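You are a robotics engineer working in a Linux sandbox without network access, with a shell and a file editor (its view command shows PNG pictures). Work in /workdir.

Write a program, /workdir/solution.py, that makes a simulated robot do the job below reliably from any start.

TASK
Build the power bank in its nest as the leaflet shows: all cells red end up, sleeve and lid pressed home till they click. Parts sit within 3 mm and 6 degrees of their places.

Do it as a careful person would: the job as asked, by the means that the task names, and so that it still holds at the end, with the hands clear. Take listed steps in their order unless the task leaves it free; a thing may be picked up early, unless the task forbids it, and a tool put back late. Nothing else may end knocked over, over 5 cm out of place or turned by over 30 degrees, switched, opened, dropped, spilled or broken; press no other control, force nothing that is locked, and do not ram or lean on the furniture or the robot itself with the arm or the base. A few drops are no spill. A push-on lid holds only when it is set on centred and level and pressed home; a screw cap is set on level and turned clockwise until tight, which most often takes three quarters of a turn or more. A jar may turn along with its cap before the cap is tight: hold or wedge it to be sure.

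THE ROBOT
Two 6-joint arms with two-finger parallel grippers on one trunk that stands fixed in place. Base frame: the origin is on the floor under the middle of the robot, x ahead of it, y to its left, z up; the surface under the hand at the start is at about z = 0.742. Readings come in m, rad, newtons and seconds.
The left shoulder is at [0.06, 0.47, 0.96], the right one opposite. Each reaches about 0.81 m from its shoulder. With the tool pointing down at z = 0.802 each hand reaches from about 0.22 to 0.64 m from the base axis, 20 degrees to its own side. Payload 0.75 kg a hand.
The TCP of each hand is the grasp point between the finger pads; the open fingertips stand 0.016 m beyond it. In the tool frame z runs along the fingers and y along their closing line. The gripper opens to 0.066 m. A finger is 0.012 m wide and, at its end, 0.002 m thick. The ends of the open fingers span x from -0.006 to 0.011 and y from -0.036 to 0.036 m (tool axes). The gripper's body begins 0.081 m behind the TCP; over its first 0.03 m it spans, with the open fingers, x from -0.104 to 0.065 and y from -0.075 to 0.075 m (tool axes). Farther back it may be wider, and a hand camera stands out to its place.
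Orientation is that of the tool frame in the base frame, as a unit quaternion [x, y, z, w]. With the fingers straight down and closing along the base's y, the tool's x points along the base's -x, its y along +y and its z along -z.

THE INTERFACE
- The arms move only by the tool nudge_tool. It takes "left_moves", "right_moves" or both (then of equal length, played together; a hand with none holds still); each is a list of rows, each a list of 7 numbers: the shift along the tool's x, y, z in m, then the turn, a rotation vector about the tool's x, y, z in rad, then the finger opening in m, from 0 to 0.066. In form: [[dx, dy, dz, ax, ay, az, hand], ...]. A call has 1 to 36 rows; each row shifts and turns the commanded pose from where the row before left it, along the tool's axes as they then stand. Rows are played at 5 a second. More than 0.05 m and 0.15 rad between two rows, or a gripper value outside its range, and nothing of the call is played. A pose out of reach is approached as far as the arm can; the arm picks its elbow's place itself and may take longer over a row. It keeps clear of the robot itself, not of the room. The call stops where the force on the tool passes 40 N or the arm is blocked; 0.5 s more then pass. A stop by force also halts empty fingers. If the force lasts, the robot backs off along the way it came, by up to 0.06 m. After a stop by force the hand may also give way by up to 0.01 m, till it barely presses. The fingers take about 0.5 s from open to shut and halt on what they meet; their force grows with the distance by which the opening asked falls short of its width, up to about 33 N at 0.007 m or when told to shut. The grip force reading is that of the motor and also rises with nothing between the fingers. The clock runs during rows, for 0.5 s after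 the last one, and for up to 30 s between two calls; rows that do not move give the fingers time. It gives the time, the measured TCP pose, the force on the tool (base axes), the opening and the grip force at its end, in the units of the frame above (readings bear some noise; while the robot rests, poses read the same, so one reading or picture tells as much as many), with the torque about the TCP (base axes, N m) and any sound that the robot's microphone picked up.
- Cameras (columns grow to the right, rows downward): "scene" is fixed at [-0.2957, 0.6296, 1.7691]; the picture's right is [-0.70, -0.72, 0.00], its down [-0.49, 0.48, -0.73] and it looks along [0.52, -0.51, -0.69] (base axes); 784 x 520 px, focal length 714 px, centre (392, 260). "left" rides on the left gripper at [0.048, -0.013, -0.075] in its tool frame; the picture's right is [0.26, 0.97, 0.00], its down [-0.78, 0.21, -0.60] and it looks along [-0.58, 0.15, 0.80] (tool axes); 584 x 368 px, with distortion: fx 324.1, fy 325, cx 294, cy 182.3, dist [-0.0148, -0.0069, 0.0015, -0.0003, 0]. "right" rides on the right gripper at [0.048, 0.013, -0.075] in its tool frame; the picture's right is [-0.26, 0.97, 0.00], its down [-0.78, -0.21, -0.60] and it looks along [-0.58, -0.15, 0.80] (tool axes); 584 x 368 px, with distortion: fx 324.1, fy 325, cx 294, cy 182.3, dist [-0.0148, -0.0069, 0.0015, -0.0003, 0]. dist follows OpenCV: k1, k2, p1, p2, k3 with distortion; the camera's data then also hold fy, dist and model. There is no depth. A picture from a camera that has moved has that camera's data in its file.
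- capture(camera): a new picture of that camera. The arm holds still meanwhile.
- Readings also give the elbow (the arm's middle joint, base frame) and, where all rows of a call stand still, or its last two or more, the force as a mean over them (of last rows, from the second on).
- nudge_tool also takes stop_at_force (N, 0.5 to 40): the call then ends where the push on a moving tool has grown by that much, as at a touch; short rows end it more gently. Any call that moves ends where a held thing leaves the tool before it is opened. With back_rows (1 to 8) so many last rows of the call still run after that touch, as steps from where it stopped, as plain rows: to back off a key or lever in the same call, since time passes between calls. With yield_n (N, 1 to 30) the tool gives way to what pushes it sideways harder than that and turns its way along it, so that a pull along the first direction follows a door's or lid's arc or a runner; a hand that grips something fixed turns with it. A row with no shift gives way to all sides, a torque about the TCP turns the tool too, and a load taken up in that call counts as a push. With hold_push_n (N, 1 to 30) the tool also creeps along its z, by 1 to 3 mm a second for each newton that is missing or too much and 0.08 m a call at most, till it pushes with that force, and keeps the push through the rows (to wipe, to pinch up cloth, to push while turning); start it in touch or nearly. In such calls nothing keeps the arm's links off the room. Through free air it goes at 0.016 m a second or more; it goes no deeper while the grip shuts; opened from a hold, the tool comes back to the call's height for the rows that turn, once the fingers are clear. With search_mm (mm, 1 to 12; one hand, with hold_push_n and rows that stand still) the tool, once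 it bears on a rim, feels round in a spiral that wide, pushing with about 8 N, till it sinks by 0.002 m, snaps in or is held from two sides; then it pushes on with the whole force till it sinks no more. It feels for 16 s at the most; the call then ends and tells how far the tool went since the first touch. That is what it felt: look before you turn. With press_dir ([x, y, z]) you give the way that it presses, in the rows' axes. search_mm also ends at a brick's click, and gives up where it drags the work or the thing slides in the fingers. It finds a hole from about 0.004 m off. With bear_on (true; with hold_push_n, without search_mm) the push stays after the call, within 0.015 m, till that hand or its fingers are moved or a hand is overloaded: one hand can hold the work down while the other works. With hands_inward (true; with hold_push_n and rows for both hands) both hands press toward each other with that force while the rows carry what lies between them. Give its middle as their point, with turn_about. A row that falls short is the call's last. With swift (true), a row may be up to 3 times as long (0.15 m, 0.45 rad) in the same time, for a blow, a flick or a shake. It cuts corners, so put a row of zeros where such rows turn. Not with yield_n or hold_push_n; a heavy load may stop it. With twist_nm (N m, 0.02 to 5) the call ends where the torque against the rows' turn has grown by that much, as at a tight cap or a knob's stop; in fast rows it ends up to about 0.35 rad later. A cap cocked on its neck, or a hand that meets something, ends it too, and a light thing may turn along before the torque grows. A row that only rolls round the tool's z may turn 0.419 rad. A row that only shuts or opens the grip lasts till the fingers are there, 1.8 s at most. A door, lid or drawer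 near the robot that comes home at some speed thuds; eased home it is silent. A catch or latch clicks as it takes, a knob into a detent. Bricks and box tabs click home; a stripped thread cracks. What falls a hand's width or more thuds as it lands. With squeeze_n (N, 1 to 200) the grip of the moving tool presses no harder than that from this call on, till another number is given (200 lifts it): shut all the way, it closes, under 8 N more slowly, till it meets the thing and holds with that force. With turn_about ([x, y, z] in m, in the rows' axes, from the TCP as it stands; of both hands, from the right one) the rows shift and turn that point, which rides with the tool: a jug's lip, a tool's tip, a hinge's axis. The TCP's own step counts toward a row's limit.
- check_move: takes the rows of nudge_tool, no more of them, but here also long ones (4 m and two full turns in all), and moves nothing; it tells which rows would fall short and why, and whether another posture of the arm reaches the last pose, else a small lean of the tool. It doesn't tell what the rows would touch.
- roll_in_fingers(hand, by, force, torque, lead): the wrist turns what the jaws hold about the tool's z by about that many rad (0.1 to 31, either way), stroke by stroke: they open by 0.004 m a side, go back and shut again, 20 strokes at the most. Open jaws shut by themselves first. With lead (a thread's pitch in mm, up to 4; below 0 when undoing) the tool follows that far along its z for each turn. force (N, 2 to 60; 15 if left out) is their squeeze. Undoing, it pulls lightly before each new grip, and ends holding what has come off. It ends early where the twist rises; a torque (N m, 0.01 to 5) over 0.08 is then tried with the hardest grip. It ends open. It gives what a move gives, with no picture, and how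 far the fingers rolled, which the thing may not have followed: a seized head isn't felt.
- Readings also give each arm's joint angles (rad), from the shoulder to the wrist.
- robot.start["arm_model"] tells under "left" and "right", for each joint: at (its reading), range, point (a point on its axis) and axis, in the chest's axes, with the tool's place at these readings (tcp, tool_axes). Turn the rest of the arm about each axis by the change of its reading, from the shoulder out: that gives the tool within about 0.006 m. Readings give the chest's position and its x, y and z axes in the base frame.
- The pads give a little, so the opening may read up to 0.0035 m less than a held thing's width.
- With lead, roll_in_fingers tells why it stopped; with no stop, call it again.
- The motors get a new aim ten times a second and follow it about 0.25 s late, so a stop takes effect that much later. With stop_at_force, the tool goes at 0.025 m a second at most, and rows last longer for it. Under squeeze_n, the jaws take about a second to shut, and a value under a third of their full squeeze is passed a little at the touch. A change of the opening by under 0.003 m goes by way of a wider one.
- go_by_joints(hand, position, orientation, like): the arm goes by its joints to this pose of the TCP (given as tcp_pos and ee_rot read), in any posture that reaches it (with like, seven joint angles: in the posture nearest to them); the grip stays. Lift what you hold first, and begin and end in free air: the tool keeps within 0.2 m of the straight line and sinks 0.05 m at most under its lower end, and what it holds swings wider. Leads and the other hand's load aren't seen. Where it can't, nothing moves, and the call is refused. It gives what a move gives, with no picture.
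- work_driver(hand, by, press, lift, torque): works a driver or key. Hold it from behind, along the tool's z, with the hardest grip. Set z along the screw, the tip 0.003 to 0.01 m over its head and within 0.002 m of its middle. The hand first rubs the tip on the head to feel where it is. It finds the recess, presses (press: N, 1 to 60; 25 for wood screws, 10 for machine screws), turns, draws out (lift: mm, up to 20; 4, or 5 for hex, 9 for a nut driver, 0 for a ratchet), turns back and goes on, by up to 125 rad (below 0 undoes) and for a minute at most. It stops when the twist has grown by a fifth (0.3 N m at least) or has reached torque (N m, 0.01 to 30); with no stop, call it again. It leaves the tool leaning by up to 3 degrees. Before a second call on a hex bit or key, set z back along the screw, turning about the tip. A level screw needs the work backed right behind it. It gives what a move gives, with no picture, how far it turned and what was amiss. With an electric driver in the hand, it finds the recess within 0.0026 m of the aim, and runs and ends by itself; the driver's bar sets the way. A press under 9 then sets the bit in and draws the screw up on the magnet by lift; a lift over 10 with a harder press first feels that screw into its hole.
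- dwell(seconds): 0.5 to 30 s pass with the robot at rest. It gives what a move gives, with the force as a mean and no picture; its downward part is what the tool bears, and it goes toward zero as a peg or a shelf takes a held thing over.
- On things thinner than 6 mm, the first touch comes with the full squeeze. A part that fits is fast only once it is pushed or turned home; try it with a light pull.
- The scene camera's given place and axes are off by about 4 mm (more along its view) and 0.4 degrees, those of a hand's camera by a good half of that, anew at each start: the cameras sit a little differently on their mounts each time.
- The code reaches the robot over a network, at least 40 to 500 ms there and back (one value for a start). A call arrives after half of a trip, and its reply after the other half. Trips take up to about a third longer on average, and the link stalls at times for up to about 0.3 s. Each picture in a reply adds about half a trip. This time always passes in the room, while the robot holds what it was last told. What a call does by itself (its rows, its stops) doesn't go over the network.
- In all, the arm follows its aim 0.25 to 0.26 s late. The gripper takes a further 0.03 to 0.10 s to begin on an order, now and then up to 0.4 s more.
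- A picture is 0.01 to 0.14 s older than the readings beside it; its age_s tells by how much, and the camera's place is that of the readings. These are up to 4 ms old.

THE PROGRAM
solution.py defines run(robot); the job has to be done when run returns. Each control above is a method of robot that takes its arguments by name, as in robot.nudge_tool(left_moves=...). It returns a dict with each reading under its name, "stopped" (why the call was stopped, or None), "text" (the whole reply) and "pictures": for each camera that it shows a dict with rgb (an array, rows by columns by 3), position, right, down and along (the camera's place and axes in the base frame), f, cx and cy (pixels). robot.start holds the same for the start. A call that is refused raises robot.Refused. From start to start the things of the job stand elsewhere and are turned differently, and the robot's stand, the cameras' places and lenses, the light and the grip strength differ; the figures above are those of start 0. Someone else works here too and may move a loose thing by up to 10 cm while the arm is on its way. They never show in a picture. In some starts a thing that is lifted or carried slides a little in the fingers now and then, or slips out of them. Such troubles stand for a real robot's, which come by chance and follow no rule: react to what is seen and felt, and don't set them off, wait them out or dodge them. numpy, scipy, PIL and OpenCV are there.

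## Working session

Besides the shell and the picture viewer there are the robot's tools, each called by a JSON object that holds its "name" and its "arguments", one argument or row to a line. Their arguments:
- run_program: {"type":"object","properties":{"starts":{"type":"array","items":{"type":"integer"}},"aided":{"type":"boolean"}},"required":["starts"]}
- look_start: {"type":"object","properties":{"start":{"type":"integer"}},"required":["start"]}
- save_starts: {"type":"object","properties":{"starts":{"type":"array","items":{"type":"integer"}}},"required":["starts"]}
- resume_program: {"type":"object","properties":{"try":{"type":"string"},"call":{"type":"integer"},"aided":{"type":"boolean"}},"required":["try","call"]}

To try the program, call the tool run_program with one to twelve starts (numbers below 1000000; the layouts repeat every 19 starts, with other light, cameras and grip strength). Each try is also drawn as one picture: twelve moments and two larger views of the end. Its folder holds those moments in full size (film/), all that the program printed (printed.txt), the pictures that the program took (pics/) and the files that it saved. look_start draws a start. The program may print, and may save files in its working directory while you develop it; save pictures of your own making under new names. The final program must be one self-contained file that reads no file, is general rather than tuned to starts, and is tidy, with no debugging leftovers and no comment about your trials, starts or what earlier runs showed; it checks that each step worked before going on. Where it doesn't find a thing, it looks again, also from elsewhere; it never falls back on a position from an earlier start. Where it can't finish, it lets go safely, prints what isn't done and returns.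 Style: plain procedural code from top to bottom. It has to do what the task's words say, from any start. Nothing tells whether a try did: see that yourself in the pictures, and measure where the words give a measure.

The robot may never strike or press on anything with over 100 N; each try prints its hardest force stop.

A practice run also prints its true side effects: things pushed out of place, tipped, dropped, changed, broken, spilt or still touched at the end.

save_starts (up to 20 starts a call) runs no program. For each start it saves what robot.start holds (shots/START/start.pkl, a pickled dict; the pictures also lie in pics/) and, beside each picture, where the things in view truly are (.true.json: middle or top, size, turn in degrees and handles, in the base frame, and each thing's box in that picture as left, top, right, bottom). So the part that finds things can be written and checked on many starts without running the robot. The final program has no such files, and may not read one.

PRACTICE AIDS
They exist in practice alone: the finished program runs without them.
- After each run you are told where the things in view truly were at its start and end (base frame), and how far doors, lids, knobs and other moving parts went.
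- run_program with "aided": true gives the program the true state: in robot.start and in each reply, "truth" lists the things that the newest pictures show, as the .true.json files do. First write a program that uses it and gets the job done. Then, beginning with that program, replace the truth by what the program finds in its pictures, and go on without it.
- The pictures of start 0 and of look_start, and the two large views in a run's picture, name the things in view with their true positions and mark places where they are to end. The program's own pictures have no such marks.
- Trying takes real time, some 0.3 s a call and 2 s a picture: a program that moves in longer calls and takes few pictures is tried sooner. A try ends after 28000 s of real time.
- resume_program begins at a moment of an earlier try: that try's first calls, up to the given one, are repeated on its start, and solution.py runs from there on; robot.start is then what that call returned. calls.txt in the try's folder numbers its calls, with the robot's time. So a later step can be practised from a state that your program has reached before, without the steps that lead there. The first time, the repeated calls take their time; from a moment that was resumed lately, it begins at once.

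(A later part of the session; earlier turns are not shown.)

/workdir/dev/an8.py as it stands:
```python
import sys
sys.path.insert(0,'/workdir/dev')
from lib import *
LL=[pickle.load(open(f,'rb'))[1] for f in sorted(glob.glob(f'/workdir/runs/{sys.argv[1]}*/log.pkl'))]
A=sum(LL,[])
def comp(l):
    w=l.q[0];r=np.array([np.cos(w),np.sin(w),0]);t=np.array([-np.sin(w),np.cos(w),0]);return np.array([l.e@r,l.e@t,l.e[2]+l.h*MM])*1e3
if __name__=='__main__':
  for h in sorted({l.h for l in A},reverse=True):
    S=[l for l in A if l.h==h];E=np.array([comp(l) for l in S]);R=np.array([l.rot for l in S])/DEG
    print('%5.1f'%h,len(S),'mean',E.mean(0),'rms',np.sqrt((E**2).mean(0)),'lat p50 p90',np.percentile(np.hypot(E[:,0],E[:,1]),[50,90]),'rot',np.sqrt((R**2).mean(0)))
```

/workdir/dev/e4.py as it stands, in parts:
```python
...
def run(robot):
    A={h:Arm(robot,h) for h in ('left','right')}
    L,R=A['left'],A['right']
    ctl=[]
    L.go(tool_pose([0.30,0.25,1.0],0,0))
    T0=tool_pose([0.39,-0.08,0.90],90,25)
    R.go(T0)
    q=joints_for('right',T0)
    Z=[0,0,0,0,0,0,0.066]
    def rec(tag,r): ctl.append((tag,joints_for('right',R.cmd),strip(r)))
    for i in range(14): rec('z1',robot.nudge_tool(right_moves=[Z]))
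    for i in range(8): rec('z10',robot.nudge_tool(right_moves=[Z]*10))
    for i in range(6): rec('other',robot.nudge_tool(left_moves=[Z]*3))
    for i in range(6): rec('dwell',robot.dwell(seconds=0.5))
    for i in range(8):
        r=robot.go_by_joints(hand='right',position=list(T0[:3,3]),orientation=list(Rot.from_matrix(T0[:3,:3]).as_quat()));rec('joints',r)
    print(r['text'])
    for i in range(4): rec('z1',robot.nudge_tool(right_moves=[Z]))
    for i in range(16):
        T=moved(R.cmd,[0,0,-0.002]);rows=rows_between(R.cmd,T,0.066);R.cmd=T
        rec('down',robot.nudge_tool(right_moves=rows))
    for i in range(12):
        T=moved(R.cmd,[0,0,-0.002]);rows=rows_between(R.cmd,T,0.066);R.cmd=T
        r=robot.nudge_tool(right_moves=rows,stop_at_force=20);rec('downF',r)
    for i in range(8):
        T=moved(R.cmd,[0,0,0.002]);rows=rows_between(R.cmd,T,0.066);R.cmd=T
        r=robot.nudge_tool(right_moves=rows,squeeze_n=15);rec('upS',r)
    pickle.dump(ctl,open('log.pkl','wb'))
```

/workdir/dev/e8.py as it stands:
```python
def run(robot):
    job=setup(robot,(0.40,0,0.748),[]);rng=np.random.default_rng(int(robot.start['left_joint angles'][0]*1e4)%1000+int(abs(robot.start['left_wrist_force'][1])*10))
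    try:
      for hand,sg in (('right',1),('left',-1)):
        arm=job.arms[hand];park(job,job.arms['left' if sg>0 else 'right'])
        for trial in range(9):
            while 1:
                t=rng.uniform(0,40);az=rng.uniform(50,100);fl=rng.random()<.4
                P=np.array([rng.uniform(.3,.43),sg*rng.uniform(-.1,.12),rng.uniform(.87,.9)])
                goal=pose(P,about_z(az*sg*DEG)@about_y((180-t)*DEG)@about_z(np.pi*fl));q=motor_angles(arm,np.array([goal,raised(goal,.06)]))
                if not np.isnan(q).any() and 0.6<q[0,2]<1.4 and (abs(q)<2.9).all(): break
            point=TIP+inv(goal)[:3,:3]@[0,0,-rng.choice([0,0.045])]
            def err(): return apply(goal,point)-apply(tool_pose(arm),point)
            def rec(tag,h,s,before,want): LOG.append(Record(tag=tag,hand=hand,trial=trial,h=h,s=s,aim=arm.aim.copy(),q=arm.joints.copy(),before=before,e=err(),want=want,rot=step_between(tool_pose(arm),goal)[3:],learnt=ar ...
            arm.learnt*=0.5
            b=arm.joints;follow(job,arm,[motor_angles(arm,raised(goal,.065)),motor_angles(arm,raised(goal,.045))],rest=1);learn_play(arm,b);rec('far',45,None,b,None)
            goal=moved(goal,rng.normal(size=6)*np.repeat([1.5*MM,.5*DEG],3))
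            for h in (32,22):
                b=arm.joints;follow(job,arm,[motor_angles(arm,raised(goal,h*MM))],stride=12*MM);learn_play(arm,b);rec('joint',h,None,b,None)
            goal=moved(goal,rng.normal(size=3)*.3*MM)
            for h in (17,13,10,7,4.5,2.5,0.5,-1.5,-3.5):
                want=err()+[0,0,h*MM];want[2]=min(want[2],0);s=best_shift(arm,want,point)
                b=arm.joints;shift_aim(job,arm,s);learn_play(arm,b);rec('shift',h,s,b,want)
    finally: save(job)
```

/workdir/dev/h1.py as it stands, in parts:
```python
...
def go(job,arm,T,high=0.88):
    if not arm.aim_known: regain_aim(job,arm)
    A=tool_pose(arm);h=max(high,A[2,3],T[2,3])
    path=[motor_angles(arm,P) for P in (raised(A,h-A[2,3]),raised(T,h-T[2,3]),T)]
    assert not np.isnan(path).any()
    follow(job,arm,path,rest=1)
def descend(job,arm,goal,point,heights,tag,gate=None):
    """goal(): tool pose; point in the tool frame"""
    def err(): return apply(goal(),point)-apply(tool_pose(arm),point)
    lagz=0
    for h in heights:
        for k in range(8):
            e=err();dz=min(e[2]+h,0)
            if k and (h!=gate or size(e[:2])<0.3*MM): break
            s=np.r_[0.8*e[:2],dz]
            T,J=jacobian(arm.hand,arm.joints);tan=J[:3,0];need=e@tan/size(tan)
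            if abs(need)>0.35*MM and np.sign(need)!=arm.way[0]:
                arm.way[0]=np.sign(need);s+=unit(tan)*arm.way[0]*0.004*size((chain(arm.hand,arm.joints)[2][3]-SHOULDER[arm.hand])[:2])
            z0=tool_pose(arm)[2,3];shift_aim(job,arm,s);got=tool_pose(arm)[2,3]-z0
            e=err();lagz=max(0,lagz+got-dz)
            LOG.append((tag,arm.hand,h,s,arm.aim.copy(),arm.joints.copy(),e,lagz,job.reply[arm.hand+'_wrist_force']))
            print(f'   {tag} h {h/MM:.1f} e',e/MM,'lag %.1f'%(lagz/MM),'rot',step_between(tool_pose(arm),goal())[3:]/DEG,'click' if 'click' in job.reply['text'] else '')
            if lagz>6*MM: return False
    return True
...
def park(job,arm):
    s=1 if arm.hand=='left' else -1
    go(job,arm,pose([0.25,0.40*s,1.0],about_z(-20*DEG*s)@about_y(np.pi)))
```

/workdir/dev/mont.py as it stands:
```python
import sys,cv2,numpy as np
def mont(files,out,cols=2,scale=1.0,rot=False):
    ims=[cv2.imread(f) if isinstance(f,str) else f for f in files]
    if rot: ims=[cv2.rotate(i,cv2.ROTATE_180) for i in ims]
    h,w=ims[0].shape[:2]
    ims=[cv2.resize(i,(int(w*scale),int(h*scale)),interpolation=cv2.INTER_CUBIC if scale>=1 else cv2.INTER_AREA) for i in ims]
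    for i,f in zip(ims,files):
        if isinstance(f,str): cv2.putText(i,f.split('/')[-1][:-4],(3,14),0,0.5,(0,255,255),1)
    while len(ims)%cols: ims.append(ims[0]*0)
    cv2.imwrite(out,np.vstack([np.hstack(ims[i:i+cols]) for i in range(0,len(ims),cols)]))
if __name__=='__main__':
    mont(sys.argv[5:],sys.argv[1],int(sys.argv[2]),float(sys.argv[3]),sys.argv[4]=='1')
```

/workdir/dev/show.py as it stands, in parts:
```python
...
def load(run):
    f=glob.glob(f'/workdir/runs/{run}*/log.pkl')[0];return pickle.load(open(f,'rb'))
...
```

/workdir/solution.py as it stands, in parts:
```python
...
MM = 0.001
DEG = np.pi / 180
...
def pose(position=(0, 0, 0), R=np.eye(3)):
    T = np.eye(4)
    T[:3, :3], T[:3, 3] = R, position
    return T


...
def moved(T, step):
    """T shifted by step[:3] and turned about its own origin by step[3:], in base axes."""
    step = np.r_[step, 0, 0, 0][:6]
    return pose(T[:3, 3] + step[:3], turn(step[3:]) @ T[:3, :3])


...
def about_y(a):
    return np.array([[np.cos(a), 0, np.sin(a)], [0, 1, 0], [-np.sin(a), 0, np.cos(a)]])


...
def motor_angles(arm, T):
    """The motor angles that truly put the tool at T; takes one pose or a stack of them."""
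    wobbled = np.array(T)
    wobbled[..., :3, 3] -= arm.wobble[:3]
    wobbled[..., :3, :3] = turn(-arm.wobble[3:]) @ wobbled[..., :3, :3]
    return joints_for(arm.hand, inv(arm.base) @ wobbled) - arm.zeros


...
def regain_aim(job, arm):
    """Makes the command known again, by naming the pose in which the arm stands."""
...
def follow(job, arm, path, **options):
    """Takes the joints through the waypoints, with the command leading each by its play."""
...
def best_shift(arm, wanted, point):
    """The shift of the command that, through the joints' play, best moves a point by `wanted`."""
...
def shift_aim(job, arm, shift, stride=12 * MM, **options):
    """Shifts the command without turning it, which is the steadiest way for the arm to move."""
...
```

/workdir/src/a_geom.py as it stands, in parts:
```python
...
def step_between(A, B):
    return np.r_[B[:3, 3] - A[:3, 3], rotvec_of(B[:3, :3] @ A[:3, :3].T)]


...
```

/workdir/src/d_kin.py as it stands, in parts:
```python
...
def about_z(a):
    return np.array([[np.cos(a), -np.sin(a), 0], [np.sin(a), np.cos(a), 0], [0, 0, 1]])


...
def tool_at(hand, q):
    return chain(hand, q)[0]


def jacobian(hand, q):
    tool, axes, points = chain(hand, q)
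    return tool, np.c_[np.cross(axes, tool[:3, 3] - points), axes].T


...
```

```bash
cd /workdir; cat > /tmp/a.py <<'E'
import sys
sys.argv=['',"011"]
sys.path.insert(0,'/workdir/dev')
from an8 import *
f=lambda v,s=1e3:' '.join('%5.1f'%(x*s) for x in v)
pa=None
for l in LL[0][:60]:
    if l.tag=='far': print('--- tilt %.0f q'%l.tilt,l.q)
    else:
        T,J=jacobian(l.hand,l.q);w=l.q[0];Rz=about_z(w)
        print('%4.1f'%l.h,'da',f(l.aim-pa),'| dq',f(l.q-l.before),'| lag',f(l.aim-l.q),'| e',f(comp(l),1),'| s',f(l.s@Rz) if l.s is not None else '')
    pa=l.aim
E
python /tmp/a.py
```

```text
--- tilt 2 q [ 1.08  0.54  1.2   0.01  1.37 -0.27]
32.0 da  -3.1  26.5 -11.0 -12.8 -11.7  -2.9 | dq  -3.3  28.2   1.0  -7.3 -10.4  -6.6 | lag  -5.1  -7.4 -15.4  -2.3  -4.4  -2.4 | e   2.8  -0.5   3.2 | s 
22.0 da  -1.2   6.7  31.0   0.3 -29.0   1.8 | dq  -2.9   8.5  10.6  -0.2 -23.7  -0.6 | lag  -3.4  -9.2   5.0  -1.8  -9.7   0.1 | e   0.9   1.0   0.6 | s 
17.0 da   4.7  10.6  -7.2  -0.2  -3.4   4.7 | dq   0.5  10.5   0.8   0.3  -6.2  -0.6 | lag   0.9  -9.2  -3.1  -2.2  -7.0   5.4 | e   0.5   1.0   1.0 | s   2.1   2.4  -3.2
13.0 da   1.3  -2.1  17.0  -0.0 -14.9   1.3 | dq   0.2   0.2  12.1  -0.7 -14.1   0.3 | lag   1.9 -11.5   1.9  -1.6  -7.8   6.5 | e   0.8   1.1   0.6 | s  -1.5   0.7  -3.9
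10.0 da   1.3   7.7  -2.9  -0.0  -4.9   1.3 | dq  -0.3   4.8   1.6   0.5  -4.8  -0.3 | lag   3.5  -8.6  -2.6  -2.1  -7.8   8.0 | e   0.7   1.1   0.5 | s   1.4   0.6  -3.1
 7.0 da   1.2   5.1  -0.6  -0.0  -4.5   1.2 | dq   2.8   7.0   0.8  -0.3  -3.4   1.5 | lag   1.9 -10.5  -3.9  -1.9  -9.0   7.8 | e   0.9  -0.3   1.2 | s   0.8   0.6  -2.4
 4.5 da  -5.7   6.1 -12.3   0.2   6.2  -5.8 | dq  -1.3   4.5  -4.8  -0.1  -0.0  -1.0 | lag  -2.6  -8.9 -11.5  -1.5  -2.7   3.0 | e  -0.2   0.4  -0.4 | s   1.7  -2.9   0.5
 2.5 da   5.6   3.9   3.0  -0.2  -6.9   5.6 | dq  -0.0   5.5  -0.7  -1.5   0.1   0.2 | lag   3.1 -10.5  -7.8  -0.2  -9.7   8.4 | e   0.3   0.8   0.2 | s   0.4   2.8  -2.9
 0.5 da   1.2   4.0  -1.7  -0.0  -2.3   1.2 | dq   1.6   2.1  -0.8   1.0  -3.6   1.1 | lag   2.7  -8.5  -8.7  -1.2  -8.4   8.6 | e  -0.7  -0.2  -1.0 | s   0.7   0.6  -1.5
-1.5 da  -0.9  -8.0  19.0   0.0 -11.0  -1.0 | dq   0.1   0.6   2.8   0.2  -7.8  -0.0 | lag   1.7 -17.1   7.5  -1.4 -11.6   7.6 | e  -1.7  -0.3  -1.8 | s  -2.5  -0.5  -1.5
-3.5 da  -1.9  -0.4   9.7   0.1  -9.3  -1.9 | dq   0.2  -0.0  12.5   0.1 -12.0   0.1 | lag  -0.4 -17.5   4.8  -1.4  -8.9   5.6 | e  -0.6  -0.4  -0.2 | s  -0.8  -0.9  -2.6
--- tilt 12 q [ 0.99  0.51  1.31  0.03  1.12 -0.14]
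32.0 da   9.4  11.7  26.8 -14.3 -50.9   0.2 | dq   2.8  16.7  15.0  -9.1 -40.8  -4.6 | lag   3.8  -7.0   0.3  -1.3  -6.7   3.6 | e  -0.1   0.8   0.1 | s 
22.0 da   1.2   9.2  19.2   0.9 -30.0   3.3 | dq   1.5  11.8  16.5  -0.4 -28.6   0.9 | lag   3.5  -9.5   3.0   0.0  -8.1   6.1 | e  -0.4   0.1   0.6 | s 
17.0 da  -0.7   9.5 -10.2   0.2   0.7  -0.8 | dq   1.1   6.7   0.8   0.2  -0.7   2.1 | lag   1.7  -6.7  -8.1   0.0  -6.6   3.2 | e   0.3  -0.5  -0.2 | s   2.2  -0.3  -1.7
13.0 da  -5.5   7.7  -2.9   1.5  -4.7  -6.2 | dq   0.1  11.6  -0.5  -0.7  -3.5   0.1 | lag  -4.0 -10.7 -10.5   2.2  -7.8  -3.1 | e   0.4  -0.4   1.7 | s   1.3  -2.7  -3.0
10.0 da  -0.5  -7.8  16.3   0.2  -8.5  -0.7 | dq  -0.8  -0.4   1.0   1.1  -7.7  -2.3 | lag  -3.6 -18.0   4.8   1.3  -8.6  -1.6 | e  -1.0  -0.2  -1.5 | s  -2.5  -0.2  -0.8
 7.0 da   0.2   4.1  14.1   0.2 -18.2  -0.3 | dq  -0.8   0.1  12.5  -1.1 -15.5   0.2 | lag  -2.6 -14.1   6.4   2.6 -11.3  -2.1 | e  -0.4   0.5  -1.0 | s  -0.8   0.1  -6.0
 4.5 da   6.8  11.5 -14.6  -1.8   3.0   7.6 | dq   2.1   9.4  -0.3  -0.4  -0.3   2.1 | lag   2.1 -12.0  -7.9   1.2  -8.0   3.4 | e   0.3  -0.6   1.4 | s   2.9   3.3  -1.5
 2.5 da  -6.7   1.9   0.6   1.8  -2.3  -7.6 | dq  -1.3   1.2  -2.5   0.7   1.5  -2.9 | lag  -3.3 -11.3  -4.8   2.4 -11.8  -1.3 | e  -0.0   0.0  -0.7 | s   0.2  -3.3  -1.1
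 0.5 da   1.5  -5.8  19.6  -0.2 -13.9   1.3 | dq  -1.1   0.0   5.3  -0.1 -15.1   0.3 | lag  -0.7 -17.1   9.6   2.3 -10.6  -0.3 | e  -1.6   0.7  -1.6 | s  -2.7   0.7  -2.7
-1.5 da  -0.1   1.2  10.3   0.2 -11.5  -0.4 | dq  -0.3  -1.2  13.3   0.2 -11.4  -0.7 | lag  -0.6 -14.7   6.5   2.3 -10.7  -0.0 | e   0.1   0.8  -0.4 | s  -0.9  -0.1  -3.5
-3.5 da   4.9   8.8  -5.9  -1.3  -3.0   5.4 | dq   2.8   5.4   0.4  -0.2  -2.4   1.6 | lag   1.5 -11.3   0.2   1.3 -11.3   3.8 | e   0.3  -0.6   0.5 | s   1.7   2.4  -2.7
--- tilt 39 q [ 1.18  0.56  1.31 -0.23  0.61  0.36]
32.0 da  -0.3   8.1  32.1 -39.9 -41.1  29.2 | dq  -0.4   7.1  32.4 -41.1 -44.5  29.9 | lag  -0.5 -10.0   3.7  -0.2  -7.2  -1.0 | e   0.0   0.2   1.3 | s 
22.0 da   0.1  11.4  13.3 -10.8 -24.3  12.4 | dq   0.1   9.3  16.2 -12.6 -24.7  15.6 | lag  -0.5  -7.8   0.7   1.6  -6.8  -4.2 | e   0.6   0.2   0.4 | s 
17.0 da  -2.1   9.1   0.6  -2.2  -9.9   1.7 | dq  -0.2  11.3   0.9  -1.6 -10.6   0.0 | lag  -2.5 -10.0   0.4   1.0  -6.1  -2.5 | e   0.3   0.1   1.2 | s   0.9  -1.1  -4.7
13.0 da  -0.2   6.1  -1.1  -2.2  -4.8   2.4 | dq   0.3   5.2  -0.3  -3.1  -3.0   3.4 | lag  -3.0  -9.2  -0.5   1.9  -7.8  -3.6 | e   0.1   0.1  -0.1 | s   0.8  -0.1  -2.7
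10.0 da   0.1   2.5  11.1  -7.1 -13.0   8.2 | dq   0.3   0.7  11.6  -7.6 -13.9   7.2 | lag  -3.1  -7.4  -1.0   2.3  -7.0  -2.6 | e   0.9  -0.0   0.2 | s  -1.0   0.1  -4.3
 7.0 da   0.6   6.9  -7.7  -0.3   0.8   0.6 | dq  -0.8   7.6   1.7  -0.5  -2.5   0.8 | lag  -1.7  -8.0 -10.4   2.6  -3.6  -2.7 | e   1.8   0.4   2.3 | s   1.6   0.3  -1.3
 4.5 da   3.8   4.6  -3.2  -5.4  -0.3   7.8 | dq   0.9   5.9  -0.5  -4.7   0.7   6.1 | lag   1.2  -9.3 -13.2   1.9  -4.6  -1.1 | e   2.4   0.4   3.3 | s   0.8   1.9  -1.4
 2.5 da  -1.8   6.4  -6.1   2.1  -0.8  -3.2 | dq  -0.1   5.2  -2.9  -0.8  -0.1   2.2 | lag  -0.6  -8.1 -16.3   4.7  -5.3  -6.4 | e   2.1   0.4   3.3 | s   1.3  -0.9  -1.5
 0.5 da  -2.4   1.5   9.1  -2.8 -10.8   2.2 | dq  -0.1   2.5  -1.3  -2.2  -8.4   2.0 | lag  -2.9  -9.0  -5.9   4.0  -7.7  -6.2 | e   0.1   0.2   1.2 | s  -0.9  -1.2  -3.3
-1.5 da   1.2   1.0  -5.4   0.9   4.5  -0.4 | dq  -0.0   0.9   0.7  -0.6  -2.8   0.5 | lag  -1.6  -8.9 -12.0   5.5  -0.4  -7.1 | e  -0.2   0.1  -0.3 | s   0.7   0.6   1.0
-3.5 da  -0.7   4.0   0.6  -1.6  -4.6   1.5 | dq   0.1   2.4  -1.0  -0.5   0.2   0.7 | lag  -2.5  -7.3 -10.4   4.3  -5.2  -6.3 | e  -0.2   0.1  -1.2 | s   0.3  -0.4  -2.1
--- tilt 25 q [ 1.15  0.58  1.23 -0.04  0.91  0.11]
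32.0 da  10.9  14.6  28.9 -24.6 -30.5  16.4 | dq   7.8   8.8  32.2 -16.9 -27.1   5.7 | lag   1.6  -8.5   7.3  -7.4 -12.8   7.5 | e   0.9  -1.4   0.8 | s 
22.0 da  -0.1   9.5  17.6  -5.3 -29.8   6.8 | dq  -0.0   9.0  17.9  -8.9 -29.5  14.4 | lag   1.6  -8.0   7.0  -3.8 -13.1  -0.0 | e   0.5  -0.1   0.2 | s 
17.0 da   1.3   9.2  -4.2  -1.1  -4.9   2.1 | dq   0.9   5.6   2.4  -2.5  -7.7   3.1 | lag   2.0  -4.3   0.4  -2.3 -10.3  -1.0 | e   0.1   0.3  -1.3 | s   1.5   0.6  -3.5
13.0 da  -2.9   3.9  12.1   0.6 -16.2  -2.2 | dq  -0.5   7.5   8.5   0.0 -15.1  -1.5 | lag  -0.5  -7.9   4.1  -1.8 -11.5  -1.7 | e   0.2   0.5   1.0 | s  -0.6  -1.5  -5.5
10.0 da   3.3   4.7  -2.0  -2.1  -2.4   4.6 | dq   0.1   3.8   0.1  -0.0  -4.2   0.2 | lag   2.7  -7.0   2.0  -3.9  -9.7   2.6 | e  -0.3   0.4  -0.1 | s   0.7   1.7  -1.8
 7.0 da   0.5   5.8  -2.8  -0.5  -2.9   0.9 | dq   0.6   4.2   1.4  -1.7  -4.5   3.3 | lag   2.6  -5.4  -2.3  -2.6  -8.0   0.3 | e  -0.4   0.2  -0.5 | s   0.9   0.2  -2.1
 4.5 da  -3.7  -2.1  17.6   1.0 -15.7  -3.2 | dq   0.2   1.1  12.3  -0.2 -14.0   0.7 | lag  -1.3  -8.7   3.1  -1.5  -9.7  -3.6 | e   0.5  -0.1   1.0 | s  -2.0  -1.8  -3.9
 2.5 da   0.0   4.5  -1.4  -0.3  -3.2   0.4 | dq   0.2   1.2   2.3  -0.0  -3.2   0.3 | lag  -1.4  -5.4  -0.6  -1.7  -9.7  -3.5 | e   0.7  -0.2   0.3 | s   0.6   0.0  -1.9
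 0.5 da  -0.6   3.2   1.4   0.0  -4.6  -0.3 | dq  -0.2   6.5   0.1   0.1  -3.1  -1.1 | lag  -1.8  -8.7   0.7  -1.8 -11.2  -2.7 | e   0.9  -0.1   1.9 | s   0.2  -0.3  -2.0
-1.5 da   0.4   3.8  -6.0  -0.1   2.2   0.3 | dq   0.1   4.3  -0.1  -0.3  -1.0   0.2 | lag  -1.5  -9.2  -5.2  -1.6  -8.0  -2.6 | e   1.2  -0.1   2.3 | s   1.0   0.2  -0.2
-3.5 da  -0.5   1.2   6.3  -0.3  -7.5   0.2 | dq  -0.1   0.0   0.7  -0.2  -4.9   1.3 | lag  -1.9  -8.0   0.3  -1.6 -10.6  -3.7 | e   0.3  -0.1   0.2 | s  -0.5  -0.2  -2.4
--- tilt 38 q [ 1.03  0.56  1.34  0.32  0.63 -0.5 ]
32.0 da  -6.6  15.2  14.1  28.0 -22.6 -20.8 | dq  -5.3  18.2   7.8  16.9 -18.3 -12.5 | lag  -5.4 -12.3   9.9  14.0 -13.6 -12.9 | e  -0.5  -0.3   1.7 | s 
22.0 da  -1.1  10.1  16.4  18.9 -27.0 -20.4 | dq  -1.2   5.4  25.2  21.8 -30.6 -22.4 | lag  -5.2  -7.6   1.2  11.1 -10.0 -11.0 | e   1.3  -0.2   0.9 | s 
17.0 da   5.7   7.8   1.7  -0.2 -10.8   2.9 | dq  -0.3   4.1   7.2   4.3 -15.8  -0.5 | lag   0.8  -3.8  -4.3   6.5  -5.0  -7.6 | e   0.8   0.3  -0.7 | s   0.6   2.8  -4.3
13.0 da  -1.5   7.0   3.7   7.7  -9.4  -9.8 | dq   0.3   7.1   3.9   6.0  -8.9  -6.2 | lag  -1.0  -3.9  -4.5   8.3  -5.6 -11.2 | e   0.8   0.1  -0.0 | s   0.3  -0.8  -4.5
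10.0 da   1.2   7.0  -8.7  -2.2   1.3   3.1 | dq   0.0   5.8   0.9   2.0  -3.0  -1.4 | lag   0.2  -2.7 -14.2   4.1  -1.3  -6.6 | e   1.0   0.0   0.5 | s   1.7   0.6  -1.0
 7.0 da  -0.5   4.5   7.0   7.5 -10.5  -9.0 | dq   0.1   8.1  -0.8   3.4  -5.1  -4.6 | lag  -0.5  -6.3  -6.4   8.1  -6.7 -11.1 | e   0.5  -0.1   1.5 | s  -0.4  -0.3  -4.1
 4.5 da   1.9   3.6  -1.4  -0.6  -2.6   1.6 | dq  -0.4   4.5  -0.6   2.1  -2.9  -2.3 | lag   1.9  -7.2  -7.2   5.3  -6.5  -7.1 | e   0.2   0.2   1.1 | s   0.5   0.9  -1.4
 2.5 da  -1.6   2.8  -1.8   2.2  -0.4  -3.4 | dq  -0.0   1.7   0.6   2.7  -1.0  -3.4 | lag   0.3  -6.2  -9.6   4.8  -5.9  -7.1 | e   0.3  -0.0   0.2 | s   0.5  -0.8  -0.9
 0.5 da   0.3   3.4  -0.1   1.8  -3.2  -1.9 | dq   0.5   2.9   0.6   3.1  -3.7  -3.4 | lag   0.1  -5.6 -10.3   3.5  -5.4  -5.7 | e   0.0  -0.4  -0.3 | s   0.3   0.1  -1.7
-1.5 da   1.4   4.0  -0.3   0.9  -3.9  -0.4 | dq  -0.5   3.8  -1.3   0.6  -3.2   0.1 | lag   2.0  -5.5  -9.3   3.8  -6.1  -6.1 | e  -0.6   0.0  -0.8 | s   0.4   0.7  -1.9
-3.5 da  -1.1  -1.1  19.6  13.4 -16.7 -16.0 | dq  -0.1   0.1  12.3  10.0 -16.8 -13.2 | lag   0.9  -6.7  -2.0   7.2  -6.0  -8.9 | e   0.0   0.3  -0.0 | s  -2.6  -0.6  -4.8
```

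```bash
cd /workdir; cat > /tmp/a.py <<'E'
import sys
sys.path.insert(0,'/workdir/dev')
from lib import *
log=pickle.load(open('runs/009_start2/log.pkl','rb'))
f=lambda v,s=1e3:' '.join('%5.1f'%(x*s) for x in v)
p0=log[0][1];q0=log[0][2]
for tag,p,q in log:
    if tag in('same','bend','x0.3','z0.5'):
        print(tag,'lag',f(p-q),'| dq',f(q-q0),'| tcp lag',f(step_between(tool_at('right',q),tool_at('right',p))));q0=q
E
python /tmp/a.py
```

```text
same lag   2.3  -5.6   0.8   9.1   0.1  -0.8 | dq   0.0   0.0   0.0   0.0   0.0   0.0 | tcp lag  -1.6   1.9   3.1   9.4   1.9  -0.3
same lag   3.4  -5.1  -4.5   3.5   1.6   0.6 | dq  -1.1  -0.5   5.2   5.6  -1.4  -1.4 | tcp lag  -0.7   2.4   4.2   8.0  -3.4   2.1
same lag   4.9  -5.1  -5.2   2.4  -4.9   4.6 | dq  -1.5  -0.0   0.8   1.1   6.5  -4.0 | tcp lag   0.1   3.6   4.7  11.2  -8.0  -2.0
same lag   1.5  -3.4  -3.0   6.1   1.9   0.3 | dq   3.4  -1.7  -2.2  -3.7  -6.8   4.3 | tcp lag  -0.6   1.8   3.0   7.6   0.7  -0.4
same lag   1.6  -7.9  -0.1   6.0  -3.4  -0.5 | dq  -0.1   4.4  -2.9   0.1   5.3   0.8 | tcp lag  -0.3   1.8   4.5  11.3  -5.0  -1.4
same lag   1.9  -4.1  -3.6   6.5   3.4  -1.9 | dq  -0.3  -3.8   3.5  -0.5  -6.8   1.4 | tcp lag  -0.9   1.9   3.5   7.9   0.2   2.3
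same lag   3.6  -6.2  -4.0   1.3   4.0   7.2 | dq  -1.7   2.1   0.4   5.2  -0.6  -9.1 | tcp lag  -1.1   2.0   4.4   5.8  -0.6  -2.0
same lag   3.9  -3.4  -2.6   4.0   1.3   4.6 | dq  -0.3  -2.8  -1.4  -2.7   2.7   2.6 | tcp lag  -1.4   2.3   2.8   6.1   1.0  -1.3
bend lag   6.1  -2.8  -4.3   0.8   2.3   9.3 | dq  -2.2  -0.6   1.7   3.2  -1.0  -4.7 | tcp lag  -1.8   2.9   2.8   4.2   0.9  -1.8
bend lag   2.8  -7.7   5.3   7.0  -0.9   2.5 | dq   3.3   4.9  -9.6  -6.2   4.2   6.8 | tcp lag  -2.4   1.1   2.6   6.9   3.0  -2.4
bend lag   4.5  -6.2   2.3   5.4   1.8   6.6 | dq  -1.6  -1.4   3.0   1.6  -1.7  -4.1 | tcp lag  -2.8   1.7   2.6   5.4   4.6  -2.9
bend lag   2.5  -2.5  -4.6   3.8   5.4   4.3 | dq   1.9  -3.8   6.9   1.6  -2.7   2.3 | tcp lag  -1.2   1.8   2.8   4.5   3.2  -0.8
bend lag   1.0  -4.4  -1.0   5.7   6.3   0.7 | dq   1.5   1.9  -3.6  -1.9   0.1   3.6 | tcp lag  -1.6   0.8   2.6   4.3   4.8   0.5
bend lag   2.3  -2.2  -6.9   2.6   6.8   2.2 | dq  -1.3  -2.2   5.9   3.1   0.5  -1.5 | tcp lag  -0.7   1.9   3.3   4.4   1.1   1.8
bend lag   2.3  -6.0  -2.7   6.4   0.6   0.7 | dq   0.0   3.7  -4.2  -3.8   7.2   1.5 | tcp lag  -0.7   2.2   4.3   9.9  -1.7  -0.5
bend lag   3.6  -4.9  -2.8   4.9   0.5   3.7 | dq  -1.3  -1.0   0.1   1.5   1.1  -3.0 | tcp lag  -1.1   2.4   3.7   8.3  -0.7  -1.4
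bend lag   5.4  -2.2  -7.0   0.4   5.2   3.0 | dq  -1.8  -2.7   4.2   4.5  -3.7   0.7 | tcp lag  -1.4   2.8   3.2   3.8  -1.2   4.4
bend lag   3.0  -2.9  -3.3   5.3  -0.7   1.8 | dq   2.4   0.7  -3.7  -4.9   6.9   1.2 | tcp lag  -0.7   2.4   2.9   8.2  -1.0  -1.0
bend lag   3.5  -2.3  -8.5   6.2   6.2   2.6 | dq  -0.6  -0.6   5.2  -0.9  -5.9  -0.8 | tcp lag  -1.0   3.1   4.1   8.3   1.8   1.0
bend lag   2.5   0.1  -6.3   6.9   2.5  -0.8 | dq   1.0  -2.4  -2.2  -0.7   4.6   3.4 | tcp lag  -0.6   2.7   2.3   7.6   1.5   1.5
bend lag   4.8  -2.9  -4.3   6.7   5.3   0.3 | dq  -2.2   3.0  -1.9   0.2  -1.8  -1.1 | tcp lag  -2.3   2.8   3.1   6.7   3.1   3.9
bend lag   1.7  -1.7  -6.9   5.7   3.0   0.3 | dq   3.1  -1.2   2.6   1.0   3.3  -0.0 | tcp lag  -0.1   2.4   3.3   8.2  -0.3   0.3
bend lag   2.2  -0.4  -3.2   6.9   3.4  -4.3 | dq  -0.5  -1.3  -3.7  -1.2   0.6   4.7 | tcp lag  -1.3   1.9   1.5   5.5   2.5   4.8
bend lag   4.8  -1.6  -3.1   8.6   1.4   0.4 | dq  -2.5   1.2  -0.1  -1.6   2.9  -4.7 | tcp lag  -2.1   3.2   2.3   8.3   3.2   1.7
x0.3 lag   2.1  -8.7  -4.5   7.0   4.6  -5.2 | dq   2.2   7.8   0.3   1.6  61.4   5.3 | tcp lag  -0.9   2.3   6.0  11.7  -3.7   5.8
x0.3 lag   1.7  -8.3  -5.0   7.0   4.2  -5.4 | dq  -0.1   0.3  -0.6  -0.0   1.0   0.0 | tcp lag  -0.6   2.3   6.0  12.0  -4.3   5.6
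x0.3 lag   1.1  -7.7  -6.3   6.9   4.7  -5.7 | dq   0.1   0.1   0.2   0.0  -0.0   0.0 | tcp lag  -0.2   2.3   6.1  12.2  -4.5   5.5
x0.3 lag   0.7  -7.0  -7.4   6.9   5.3  -6.0 | dq   0.0   0.0   0.0   0.0   0.0   0.0 | tcp lag   0.1   2.3   6.1  12.2  -4.5   5.5
x0.3 lag   0.4  -6.7  -8.0   6.8   5.6  -6.2 | dq  -0.2   0.4  -0.5   0.0   0.2  -0.0 | tcp lag   0.3   2.3   6.1  12.2  -4.5   5.5
x0.3 lag  -0.1  -6.0  -9.1   6.8   6.2  -6.4 | dq   0.0   0.0   0.0   0.0   0.0   0.0 | tcp lag   0.6   2.3   6.1  12.2  -4.5   5.5
x0.3 lag  -0.5  -5.4 -10.2   6.9   6.5  -4.4 | dq   0.0   0.0  -0.1  -0.1   0.2  -2.3 | tcp lag   0.9   2.3   6.1  12.1  -3.7   3.2
x0.3 lag  -0.9  -5.1 -10.5   7.0   6.5  -4.7 | dq  -0.1   0.4  -0.8  -0.2   0.6   0.0 | tcp lag   1.1   2.3   6.1  12.3  -3.8   3.1
x0.3 lag  -1.2  -4.6 -11.5   7.0   7.2  -4.9 | dq  -0.1   0.1  -0.2  -0.0  -0.1  -0.0 | tcp lag   1.3   2.3   6.1  12.2  -3.7   3.2
x0.3 lag  -1.6  -3.9 -12.2   6.8   7.7  -5.1 | dq  -0.1   0.1  -0.4   0.2  -0.0  -0.0 | tcp lag   1.5   2.2   6.0  11.9  -3.5   3.4
x0.3 lag  -1.9  -3.4 -13.1   6.8   8.4  -5.3 | dq  -0.1   0.1  -0.2  -0.0  -0.1  -0.0 | tcp lag   1.7   2.2   6.0  11.8  -3.4   3.5
x0.3 lag  -0.6  -3.4 -11.2   6.9   5.9  -5.9 | dq  -1.8   0.7  -3.1  -0.2   3.1   0.3 | tcp lag   1.2   2.5   5.5  12.0  -4.1   4.3
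x0.3 lag  -0.8  -2.9 -12.1   6.7   6.4  -4.3 | dq  -0.2   0.1  -0.2   0.2  -0.0  -1.9 | tcp lag   1.4   2.5   5.5  11.7  -3.5   2.9
x0.3 lag  -1.2  -2.2 -13.3   6.6   7.0  -4.5 | dq   0.0   0.0   0.0   0.0   0.0   0.0 | tcp lag   1.7   2.5   5.5  11.7  -3.5   2.9
x0.3 lag  -1.5  -3.6 -12.8   6.7   6.8  -4.8 | dq  -0.2   2.1  -1.6  -0.1   0.8   0.0 | tcp lag   1.8   2.4   6.0  12.4  -4.4   2.8
x0.3 lag  -1.9  -3.0 -13.7   6.6   8.1  -4.9 | dq  -0.1   0.2  -0.2   0.1  -0.8  -0.2 | tcp lag   1.9   2.3   6.0  11.9  -3.7   3.0
x0.3 lag  -2.0  -4.2 -14.1   6.7   8.9  -5.0 | dq  -0.3   1.9  -0.7  -0.1  -0.2  -0.1 | tcp lag   1.9   2.3   6.7  12.7  -4.3   3.2
x0.3 lag  -2.3  -4.0 -14.1   6.8   8.9  -5.3 | dq  -0.1   0.5  -1.1  -0.1   0.5   0.1 | tcp lag   2.0   2.2   6.6  12.6  -4.2   3.2
x0.3 lag  -1.0  -3.8 -13.6   6.6   7.7  -5.0 | dq  -1.8   0.6  -1.7   0.1   1.8  -0.5 | tcp lag   1.6   2.6   6.4  12.6  -4.6   3.9
x0.3 lag  -1.5  -3.2 -14.3   6.5   8.3  -5.3 | dq   0.0   0.1  -0.4   0.0  -0.1   0.0 | tcp lag   1.8   2.5   6.3  12.4  -4.4   4.0
x0.3 lag  -1.9  -2.4 -15.4   6.4   9.5  -5.4 | dq   0.0  -0.1  -0.1   0.1  -0.6  -0.1 | tcp lag   2.0   2.4   6.2  11.8  -3.8   4.1
x0.3 lag  -2.3  -2.2 -15.4   6.5   9.6  -5.8 | dq  -0.1   0.5  -1.1  -0.1   0.5   0.1 | tcp lag   2.1   2.3   6.1  11.7  -3.6   4.1
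x0.3 lag  -2.6  -1.6 -16.3   6.5  10.2  -6.0 | dq  -0.1   0.1  -0.2  -0.0  -0.1  -0.0 | tcp lag   2.3   2.3   6.1  11.7  -3.5   4.2
x0.3 lag  -1.1  -3.2 -15.8   6.1   9.9  -4.3 | dq  -1.9   2.3  -1.6   0.4   0.9  -1.9 | tcp lag   1.8   2.7   6.7  12.2  -4.2   4.1
x0.3 lag  -1.4  -2.8 -16.0   6.2  10.1  -3.8 | dq  -0.1   0.3  -0.9  -0.1   0.4  -0.7 | tcp lag   1.9   2.6   6.6  12.0  -3.7   3.4
x0.3 lag  -1.9  -2.7 -16.2   6.2  10.2  -4.2 | dq   0.0   0.6  -0.9  -0.1   0.5   0.1 | tcp lag   2.1   2.5   6.6  12.1  -3.7   3.3
x0.3 lag  -2.4  -2.5 -15.1   6.2   9.1  -4.8 | dq   0.0   0.5  -2.2  -0.0   1.6   0.4 | tcp lag   2.2   2.2   6.2  11.8  -3.9   3.0
x0.3 lag  -2.9  -1.5 -15.3   6.2   8.9  -5.1 | dq   0.1  -0.4  -1.0   0.0   0.8   0.1 | tcp lag   2.4   2.1   5.7  11.3  -3.6   2.7
x0.3 lag  -3.0  -3.1 -16.2   6.3   9.9  -5.1 | dq  -0.3   2.3  -0.2  -0.2  -0.4  -0.3 | tcp lag   2.6   2.2   6.8  12.6  -4.6   2.9
x0.3 lag  -3.3  -2.7 -16.5   6.4  10.3  -5.4 | dq  -0.1   0.3  -0.8  -0.0   0.2   0.0 | tcp lag   2.7   2.1   6.7  12.4  -4.4   3.0
z0.5 lag  -3.2  -2.1 -15.5   6.7   8.9  -6.0 | dq  -0.1  -0.1  -0.2  -0.0   0.0  -0.0 | tcp lag   2.6   2.1   6.1  12.2  -4.2   3.1
z0.5 lag  -1.6  -2.2 -13.6   7.0   8.5  -4.2 | dq  -1.6   0.7  -1.1   0.1  -0.9  -2.5 | tcp lag   1.6   2.3   5.6  11.3  -2.3   2.7
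z0.5 lag  -1.5  -2.1 -12.1   7.5   6.7  -4.8 | dq  -0.1   0.6  -0.7  -0.2   0.5   0.0 | tcp lag   1.5   2.3   5.2  11.6  -2.5   2.6
z0.5 lag  -1.5  -2.0 -10.7   7.7   5.3  -5.5 | dq  -0.0   0.5  -0.7   0.1   0.1   0.0 | tcp lag   1.4   2.2   4.7  11.5  -2.5   2.6
z0.5 lag  -1.3  -2.1 -11.1   8.0   3.8  -5.2 | dq  -0.2   0.7   1.2   0.0   0.2  -0.9 | tcp lag   1.6   2.5   4.9  12.8  -3.7   1.9
z0.5 lag  -1.3  -1.8 -10.0   8.4   2.8  -5.8 | dq   0.0   0.4  -0.3   0.0  -0.3  -0.0 | tcp lag   1.6   2.5   4.5  12.7  -3.6   2.0
z0.5 lag  -0.7  -2.7  -8.9   8.6   2.9  -4.3 | dq  -0.6   1.5  -0.3   0.1  -1.4  -2.2 | tcp lag   1.1   2.5   4.6  12.5  -2.6   1.1
z0.5 lag  -1.0  -3.3  -8.0   8.6   3.2  -5.5 | dq   0.3   1.3  -0.1   0.3  -1.6   0.5 | tcp lag   1.0   2.2   4.6  12.2  -2.6   1.9
z0.5 lag  -1.2  -4.0  -7.6   8.9   3.7  -6.0 | dq   0.2   1.3   0.4   0.0  -1.7  -0.2 | tcp lag   0.9   2.1   4.8  12.4  -2.4   2.2
z0.5 lag  -1.5  -7.5  -6.6   6.1   3.0  -2.8 | dq   0.3   4.2  -0.3   3.2  -0.6  -3.8 | tcp lag   1.3   1.6   6.1  12.3  -5.4  -0.2
z0.5 lag  -1.0  -7.9  -4.8   4.5  -0.2  -3.7 | dq  -0.5   1.0  -1.0   1.9   1.9   0.2 | tcp lag   1.4   1.5   5.7  12.0  -8.1   0.6
z0.5 lag  -0.5  -8.8  -4.3   5.4  -1.7  -3.4 | dq  -0.5   1.5   0.3  -0.5   0.2  -0.9 | tcp lag   1.3   1.9   6.1  13.6  -9.0   0.0
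z0.5 lag  -0.6  -9.0  -2.9   5.6  -3.2  -4.7 | dq   0.1   0.8  -0.6   0.1   0.3   0.6 | tcp lag   1.3   1.8   5.8  13.8  -9.6   0.5
z0.5 lag  -0.5  -8.4  -2.0   6.0  -4.4  -5.3 | dq  -0.1   0.1  -0.2  -0.0  -0.1  -0.0 | tcp lag   1.2   1.8   5.3  13.7  -9.5   0.6
z0.5 lag  -0.9  -9.5  -1.0   5.1  -5.8  -5.8 | dq   0.5   1.7  -0.3   1.2   0.1  -0.2 | tcp lag   1.5   1.5   5.5  13.9 -11.4   0.4
z0.5 lag  -0.9  -8.9  -0.8   4.3  -3.0  -2.3 | dq   0.0   0.0   0.6   1.2  -4.0  -4.2 | tcp lag   1.0   1.0   5.0  11.1  -7.8  -1.6
z0.5 lag  -0.7  -9.0   0.4   4.3  -5.2  -3.0 | dq  -0.2   0.7  -0.5   0.4   0.9   0.1 | tcp lag   1.1   1.1   4.8  11.5  -9.0  -1.5
z0.5 lag  -0.6  -8.4   1.0   4.7  -6.5  -3.6 | dq  -0.1   0.1   0.2  -0.1   0.0  -0.1 | tcp lag   1.1   1.2   4.3  11.7  -9.1  -1.5
z0.5 lag  -0.7  -8.4   2.3   5.4  -5.6  -2.8 | dq   0.1   0.6  -0.6  -0.3  -2.2  -1.4 | tcp lag   0.6   0.9   3.9  10.7  -6.6  -2.2
z0.5 lag  -0.5  -7.7   2.2   5.1  -5.9  -4.4 | dq  -0.1  -0.0   0.8   0.6  -1.0   0.9 | tcp lag   0.6   0.9   3.6  10.4  -7.2  -0.6
```

```bash
cd /workdir; python - <<'E'
s=open('dev/e8.py').read()
s=s.replace("range(9)","range(16)")
s=s.replace("want=err()+[0,0,h*MM];want[2]=min(want[2],0);s=best_shift(arm,want,point)","""want=err()+[0,0,h*MM];want[2]=min(want[2],0);v=trial%4
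                if v in(0,1): s=best_shift(arm,want*((1,1,1) if v==0 else (.6,.6,1)),point)
                else: s=np.r_[want[:2]*0.7,0.5*want[2]-0.5*(hp-h)*MM]
                hp=h""")
s=s.replace("shift_aim(job,arm,s);","shift_aim(job,arm,s,stride=(.7,.7,.7,12)[v]*MM);")
s=s.replace("goal=moved(goal,rng.normal(size=3)*.3*MM)","goal=moved(goal,rng.normal(size=3)*.3*MM);hp=22")
open('dev/e8.py','w').write(s)
s=open('dev/h1.py').read()
s=s.replace("""    go(job,arm,pose([0.25,0.40*s,1.0],about_z(-20*DEG*s)@about_y(np.pi)))""","""    if not arm.aim_known: regain_aim(job,arm)
    follow(job,arm,[arm.joints+[0,-.2,0,0,0,0],motor_angles(arm,pose([0.25,0.40*s,1.0],about_z(-20*DEG*s)@about_y(np.pi)))])""")
open('dev/h1.py','w').write(s)
s=open('dev/an8.py').read()
s=s[:s.index("if __name__")]+'''if __name__=='__main__':
 n=int(sys.argv[2])
 for v in range(n):
  for hs in ((22,),(13,10),(7,4.5),(2.5,.5),(-1.5,-3.5)):
    S=[l for l in A if l.h in hs and l.trial%n==v];E=np.array([comp(l) for l in S]);R=np.array([l.rot for l in S])/DEG
    print(v,str(hs).ljust(13),len(S),'mean',E.mean(0),'rms',np.sqrt((E**2).mean(0)),'lat p50 p90',np.percentile(np.hypot(E[:,0],E[:,1]),[50,90]),'rot',np.sqrt((R**2).mean(0)))
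'''
open('dev/an8.py','w').write(s)
E
cat src/*.py dev/h1.py dev/e8.py > solution.py
```

```text
(no output)
```

{"name": "run_program", "arguments": {
  "starts": [18,13]
}}

```text
start 18: the program ran to its end; ended at 598 s after 390 calls; force stops 0; side effects: none; picture: runs/012_start18/film.png
truly, at the start (base frame, m): bottom cap middle [0.415, -0.129, 0.749], turned 170.0 degrees; green contact board middle [0.565, -0.17, 0.756], turned -90.0 degrees; cell cage middle [0.461, 0.342, 0.782], turned -3.0 degrees; cell middle [0.681, 0.365, 0.772], turned -4.0 degrees; cell middle [0.638, 0.288, 0.772], turned -69.0 degrees; cell middle [0.434, 0.165, 0.774], turned -125.0 degrees; cell middle [0.501, 0.182, 0.774], turned -52.0 degrees; cell middle [0.559, 0.209, 0.779], turned 71.0 degrees; cell middle [0.406, 0.106, 0.774], turned 179.0 degrees; blue contact board middle [0.565, -0.27, 0.759], turned -90.0 degrees; red control board middle [0.565, -0.37, 0.76], turned -90.0 degrees; power button middle [0.468, 0.069, 0.748], turned -109.0 degrees; sleeve middle [0.46, -0.379, 0.781], turned -62.0 degrees; port lid middle [0.434, -0.246, 0.749], turned 17.0 degrees; board rest middle [0.565, -0.27, 0.748], turned -90.0 degrees; cell stand middle [0.557, 0.269, 0.753], turned -89.0 degrees
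truly, at the end (base frame, m): bottom cap middle [0.415, -0.129, 0.749], turned 170.0 degrees; green contact board middle [0.565, -0.17, 0.756], turned -90.0 degrees; cell cage middle [0.461, 0.342, 0.782], turned -3.0 degrees; cell middle [0.681, 0.365, 0.772], turned -4.0 degrees; cell middle [0.638, 0.288, 0.772], turned -69.0 degrees; cell middle [0.434, 0.165, 0.774], turned -125.0 degrees; cell middle [0.501, 0.182, 0.774], turned -52.0 degrees; cell middle [0.559, 0.209, 0.779], turned 71.0 degrees; cell middle [0.406, 0.106, 0.774], turned 179.0 degrees; blue contact board middle [0.565, -0.27, 0.759], turned -90.0 degrees; red control board middle [0.565, -0.37, 0.76], turned -90.0 degrees; power button middle [0.468, 0.069, 0.748], turned -109.0 degrees; sleeve middle [0.46, -0.379, 0.781], turned -62.0 degrees; port lid middle [0.434, -0.246, 0.749], turned 17.0 degrees; leaflet middle [0.724, 0.0, 0.873], turned -90.0 degrees; board rest middle [0.565, -0.27, 0.748], turned -90.0 degrees
left jaws 0.97
right jaws 0.87

start 13: the program ran to its end; ended at 582 s after 390 calls; force stops 0; side effects: none; picture: runs/012_start13/film.png
truly, at the start (base frame, m): bottom cap middle [0.432, -0.032, 0.749], turned -178.0 degrees; green contact board middle [0.564, -0.253, 0.756], turned -93.0 degrees; cell cage middle [0.439, 0.199, 0.782], turned -103.0 degrees; cell middle [0.654, 0.352, 0.749], turned -89.0 degrees; cell middle [0.601, 0.189, 0.774], turned 24.0 degrees; cell middle [0.457, 0.131, 0.774], turned -51.0 degrees; cell middle [0.547, 0.166, 0.779], turned 30.0 degrees; cell middle [0.595, -0.029, 0.751], turned -90.0 degrees; cell middle [0.412, -0.128, 0.774], turned 163.0 degrees; blue contact board middle [0.559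, -0.353, 0.759], turned -93.0 degrees; red control board middle [0.555, -0.453, 0.76], turned -93.0 degrees; power button middle [0.487, -0.203, 0.748], turned -65.0 degrees; sleeve middle [0.442, -0.428, 0.781], turned 81.0 degrees; port lid middle [0.439, -0.284, 0.749], turned -115.0 degrees; board rest middle [0.559, -0.353, 0.748], turned -93.0 degrees; cell stand middle [0.547, 0.186, 0.753], turned -90.0 degrees
truly, at the end (base frame, m): bottom cap middle [0.432, -0.032, 0.749], turned -178.0 degrees; green contact board middle [0.564, -0.253, 0.756], turned -93.0 degrees; cell cage middle [0.439, 0.199, 0.782], turned -103.0 degrees; cell middle [0.654, 0.352, 0.749], turned -89.0 degrees; cell middle [0.601, 0.189, 0.774], turned 24.0 degrees; cell middle [0.457, 0.131, 0.774], turned -51.0 degrees; cell middle [0.547, 0.166, 0.779], turned 30.0 degrees; cell middle [0.595, -0.029, 0.751], turned -90.0 degrees; cell middle [0.412, -0.128, 0.774], turned 163.0 degrees; blue contact board middle [0.559, -0.353, 0.759], turned -93.0 degrees; red control board middle [0.555, -0.453, 0.76], turned -93.0 degrees; power button middle [0.487, -0.203, 0.748], turned -65.0 degrees; sleeve middle [0.442, -0.428, 0.781], turned 81.0 degrees; port lid middle [0.439, -0.284, 0.749], turned -115.0 degrees; cell stand middle [0.547, 0.186, 0.753], turned -90.0 degrees; leaflet middle [0.724, -0.1, 0.873], turned -90.0 degrees
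left jaws 0.89
right jaws 0.91
```

```bash
cd /workdir; python dev/an8.py 012 4
```

```text
0 (22,)         16 mean [0.49 0.12 0.28] rms [0.95 0.73 1.44] lat p50 p90 [1.07 1.72] rot [0.3  0.22 0.12]
0 (13, 10)      32 mean [ 0.3  -0.08  0.23] rms [0.79 0.58 1.21] lat p50 p90 [0.61 1.54] rot [0.5  0.36 0.17]
0 (7, 4.5)      32 mean [-0.11 -0.03 -0.45] rms [0.75 0.48 1.55] lat p50 p90 [0.64 1.36] rot [0.5  0.4  0.16]
0 (2.5, 0.5)    32 mean [-0.03 -0.05 -0.11] rms [0.99 0.42 1.48] lat p50 p90 [0.74 1.55] rot [0.61 0.43 0.15]
0 (-1.5, -3.5)  32 mean [-0.08 -0.21  0.06] rms [0.94 0.48 1.05] lat p50 p90 [0.62 1.5 ] rot [0.58 0.42 0.14]
1 (22,)         16 mean [ 0.13 -0.12 -0.51] rms [0.58 0.59 1.49] lat p50 p90 [0.67 1.34] rot [0.18 0.18 0.17]
1 (13, 10)      32 mean [ 0.08 -0.22  0.2 ] rms [1.16 0.64 1.67] lat p50 p90 [0.94 1.82] rot [0.27 0.27 0.24]
1 (7, 4.5)      32 mean [-0.12 -0.32 -0.08] rms [1.24 0.79 1.36] lat p50 p90 [1.14 2.53] rot [0.23 0.26 0.23]
1 (2.5, 0.5)    32 mean [ 0.19 -0.4  -0.24] rms [0.93 0.67 1.36] lat p50 p90 [0.77 1.65] rot [0.37 0.32 0.23]
1 (-1.5, -3.5)  32 mean [-0.13 -0.24 -0.71] rms [0.73 0.43 1.21] lat p50 p90 [0.71 1.15] rot [0.38 0.34 0.22]
2 (22,)         16 mean [ 0.43 -0.36 -0.61] rms [1.07 0.98 3.68] lat p50 p90 [1.21 1.92] rot [0.27 0.21 0.16]
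2 (13, 10)      32 mean [ 0.38  0.06 -0.34] rms [0.86 0.67 1.68] lat p50 p90 [0.97 1.67] rot [0.37 0.29 0.2 ]
2 (7, 4.5)      32 mean [ 0.26  0.1  -0.04] rms [0.75 0.67 1.56] lat p50 p90 [0.7  1.54] rot [0.49 0.37 0.21]
2 (2.5, 0.5)    32 mean [-0.03  0.19 -0.25] rms [0.86 0.79 1.53] lat p50 p90 [0.97 1.81] rot [0.5  0.35 0.22]
2 (-1.5, -3.5)  32 mean [0.04 0.05 0.14] rms [1.   0.6  1.47] lat p50 p90 [0.76 1.57] rot [0.48 0.31 0.26]
3 (22,)         16 mean [ 0.26 -0.37 -0.9 ] rms [0.85 0.58 2.2 ] lat p50 p90 [0.81 1.31] rot [0.21 0.14 0.16]
3 (13, 10)      32 mean [ 0.1  -0.16 -0.17] rms [0.52 0.62 1.17] lat p50 p90 [0.64 1.21] rot [0.29 0.18 0.2 ]
3 (7, 4.5)      32 mean [-0.01  0.07 -0.17] rms [0.55 0.46 1.06] lat p50 p90 [0.52 1.18] rot [0.29 0.18 0.24]
3 (2.5, 0.5)    32 mean [0.26 0.18 0.34] rms [0.68 0.47 1.05] lat p50 p90 [0.64 1.14] rot [0.29 0.14 0.25]
3 (-1.5, -3.5)  32 mean [0.64 0.24 0.87] rms [0.97 0.5  1.44] lat p50 p90 [0.8  1.87] rot [0.4  0.2  0.24]
```

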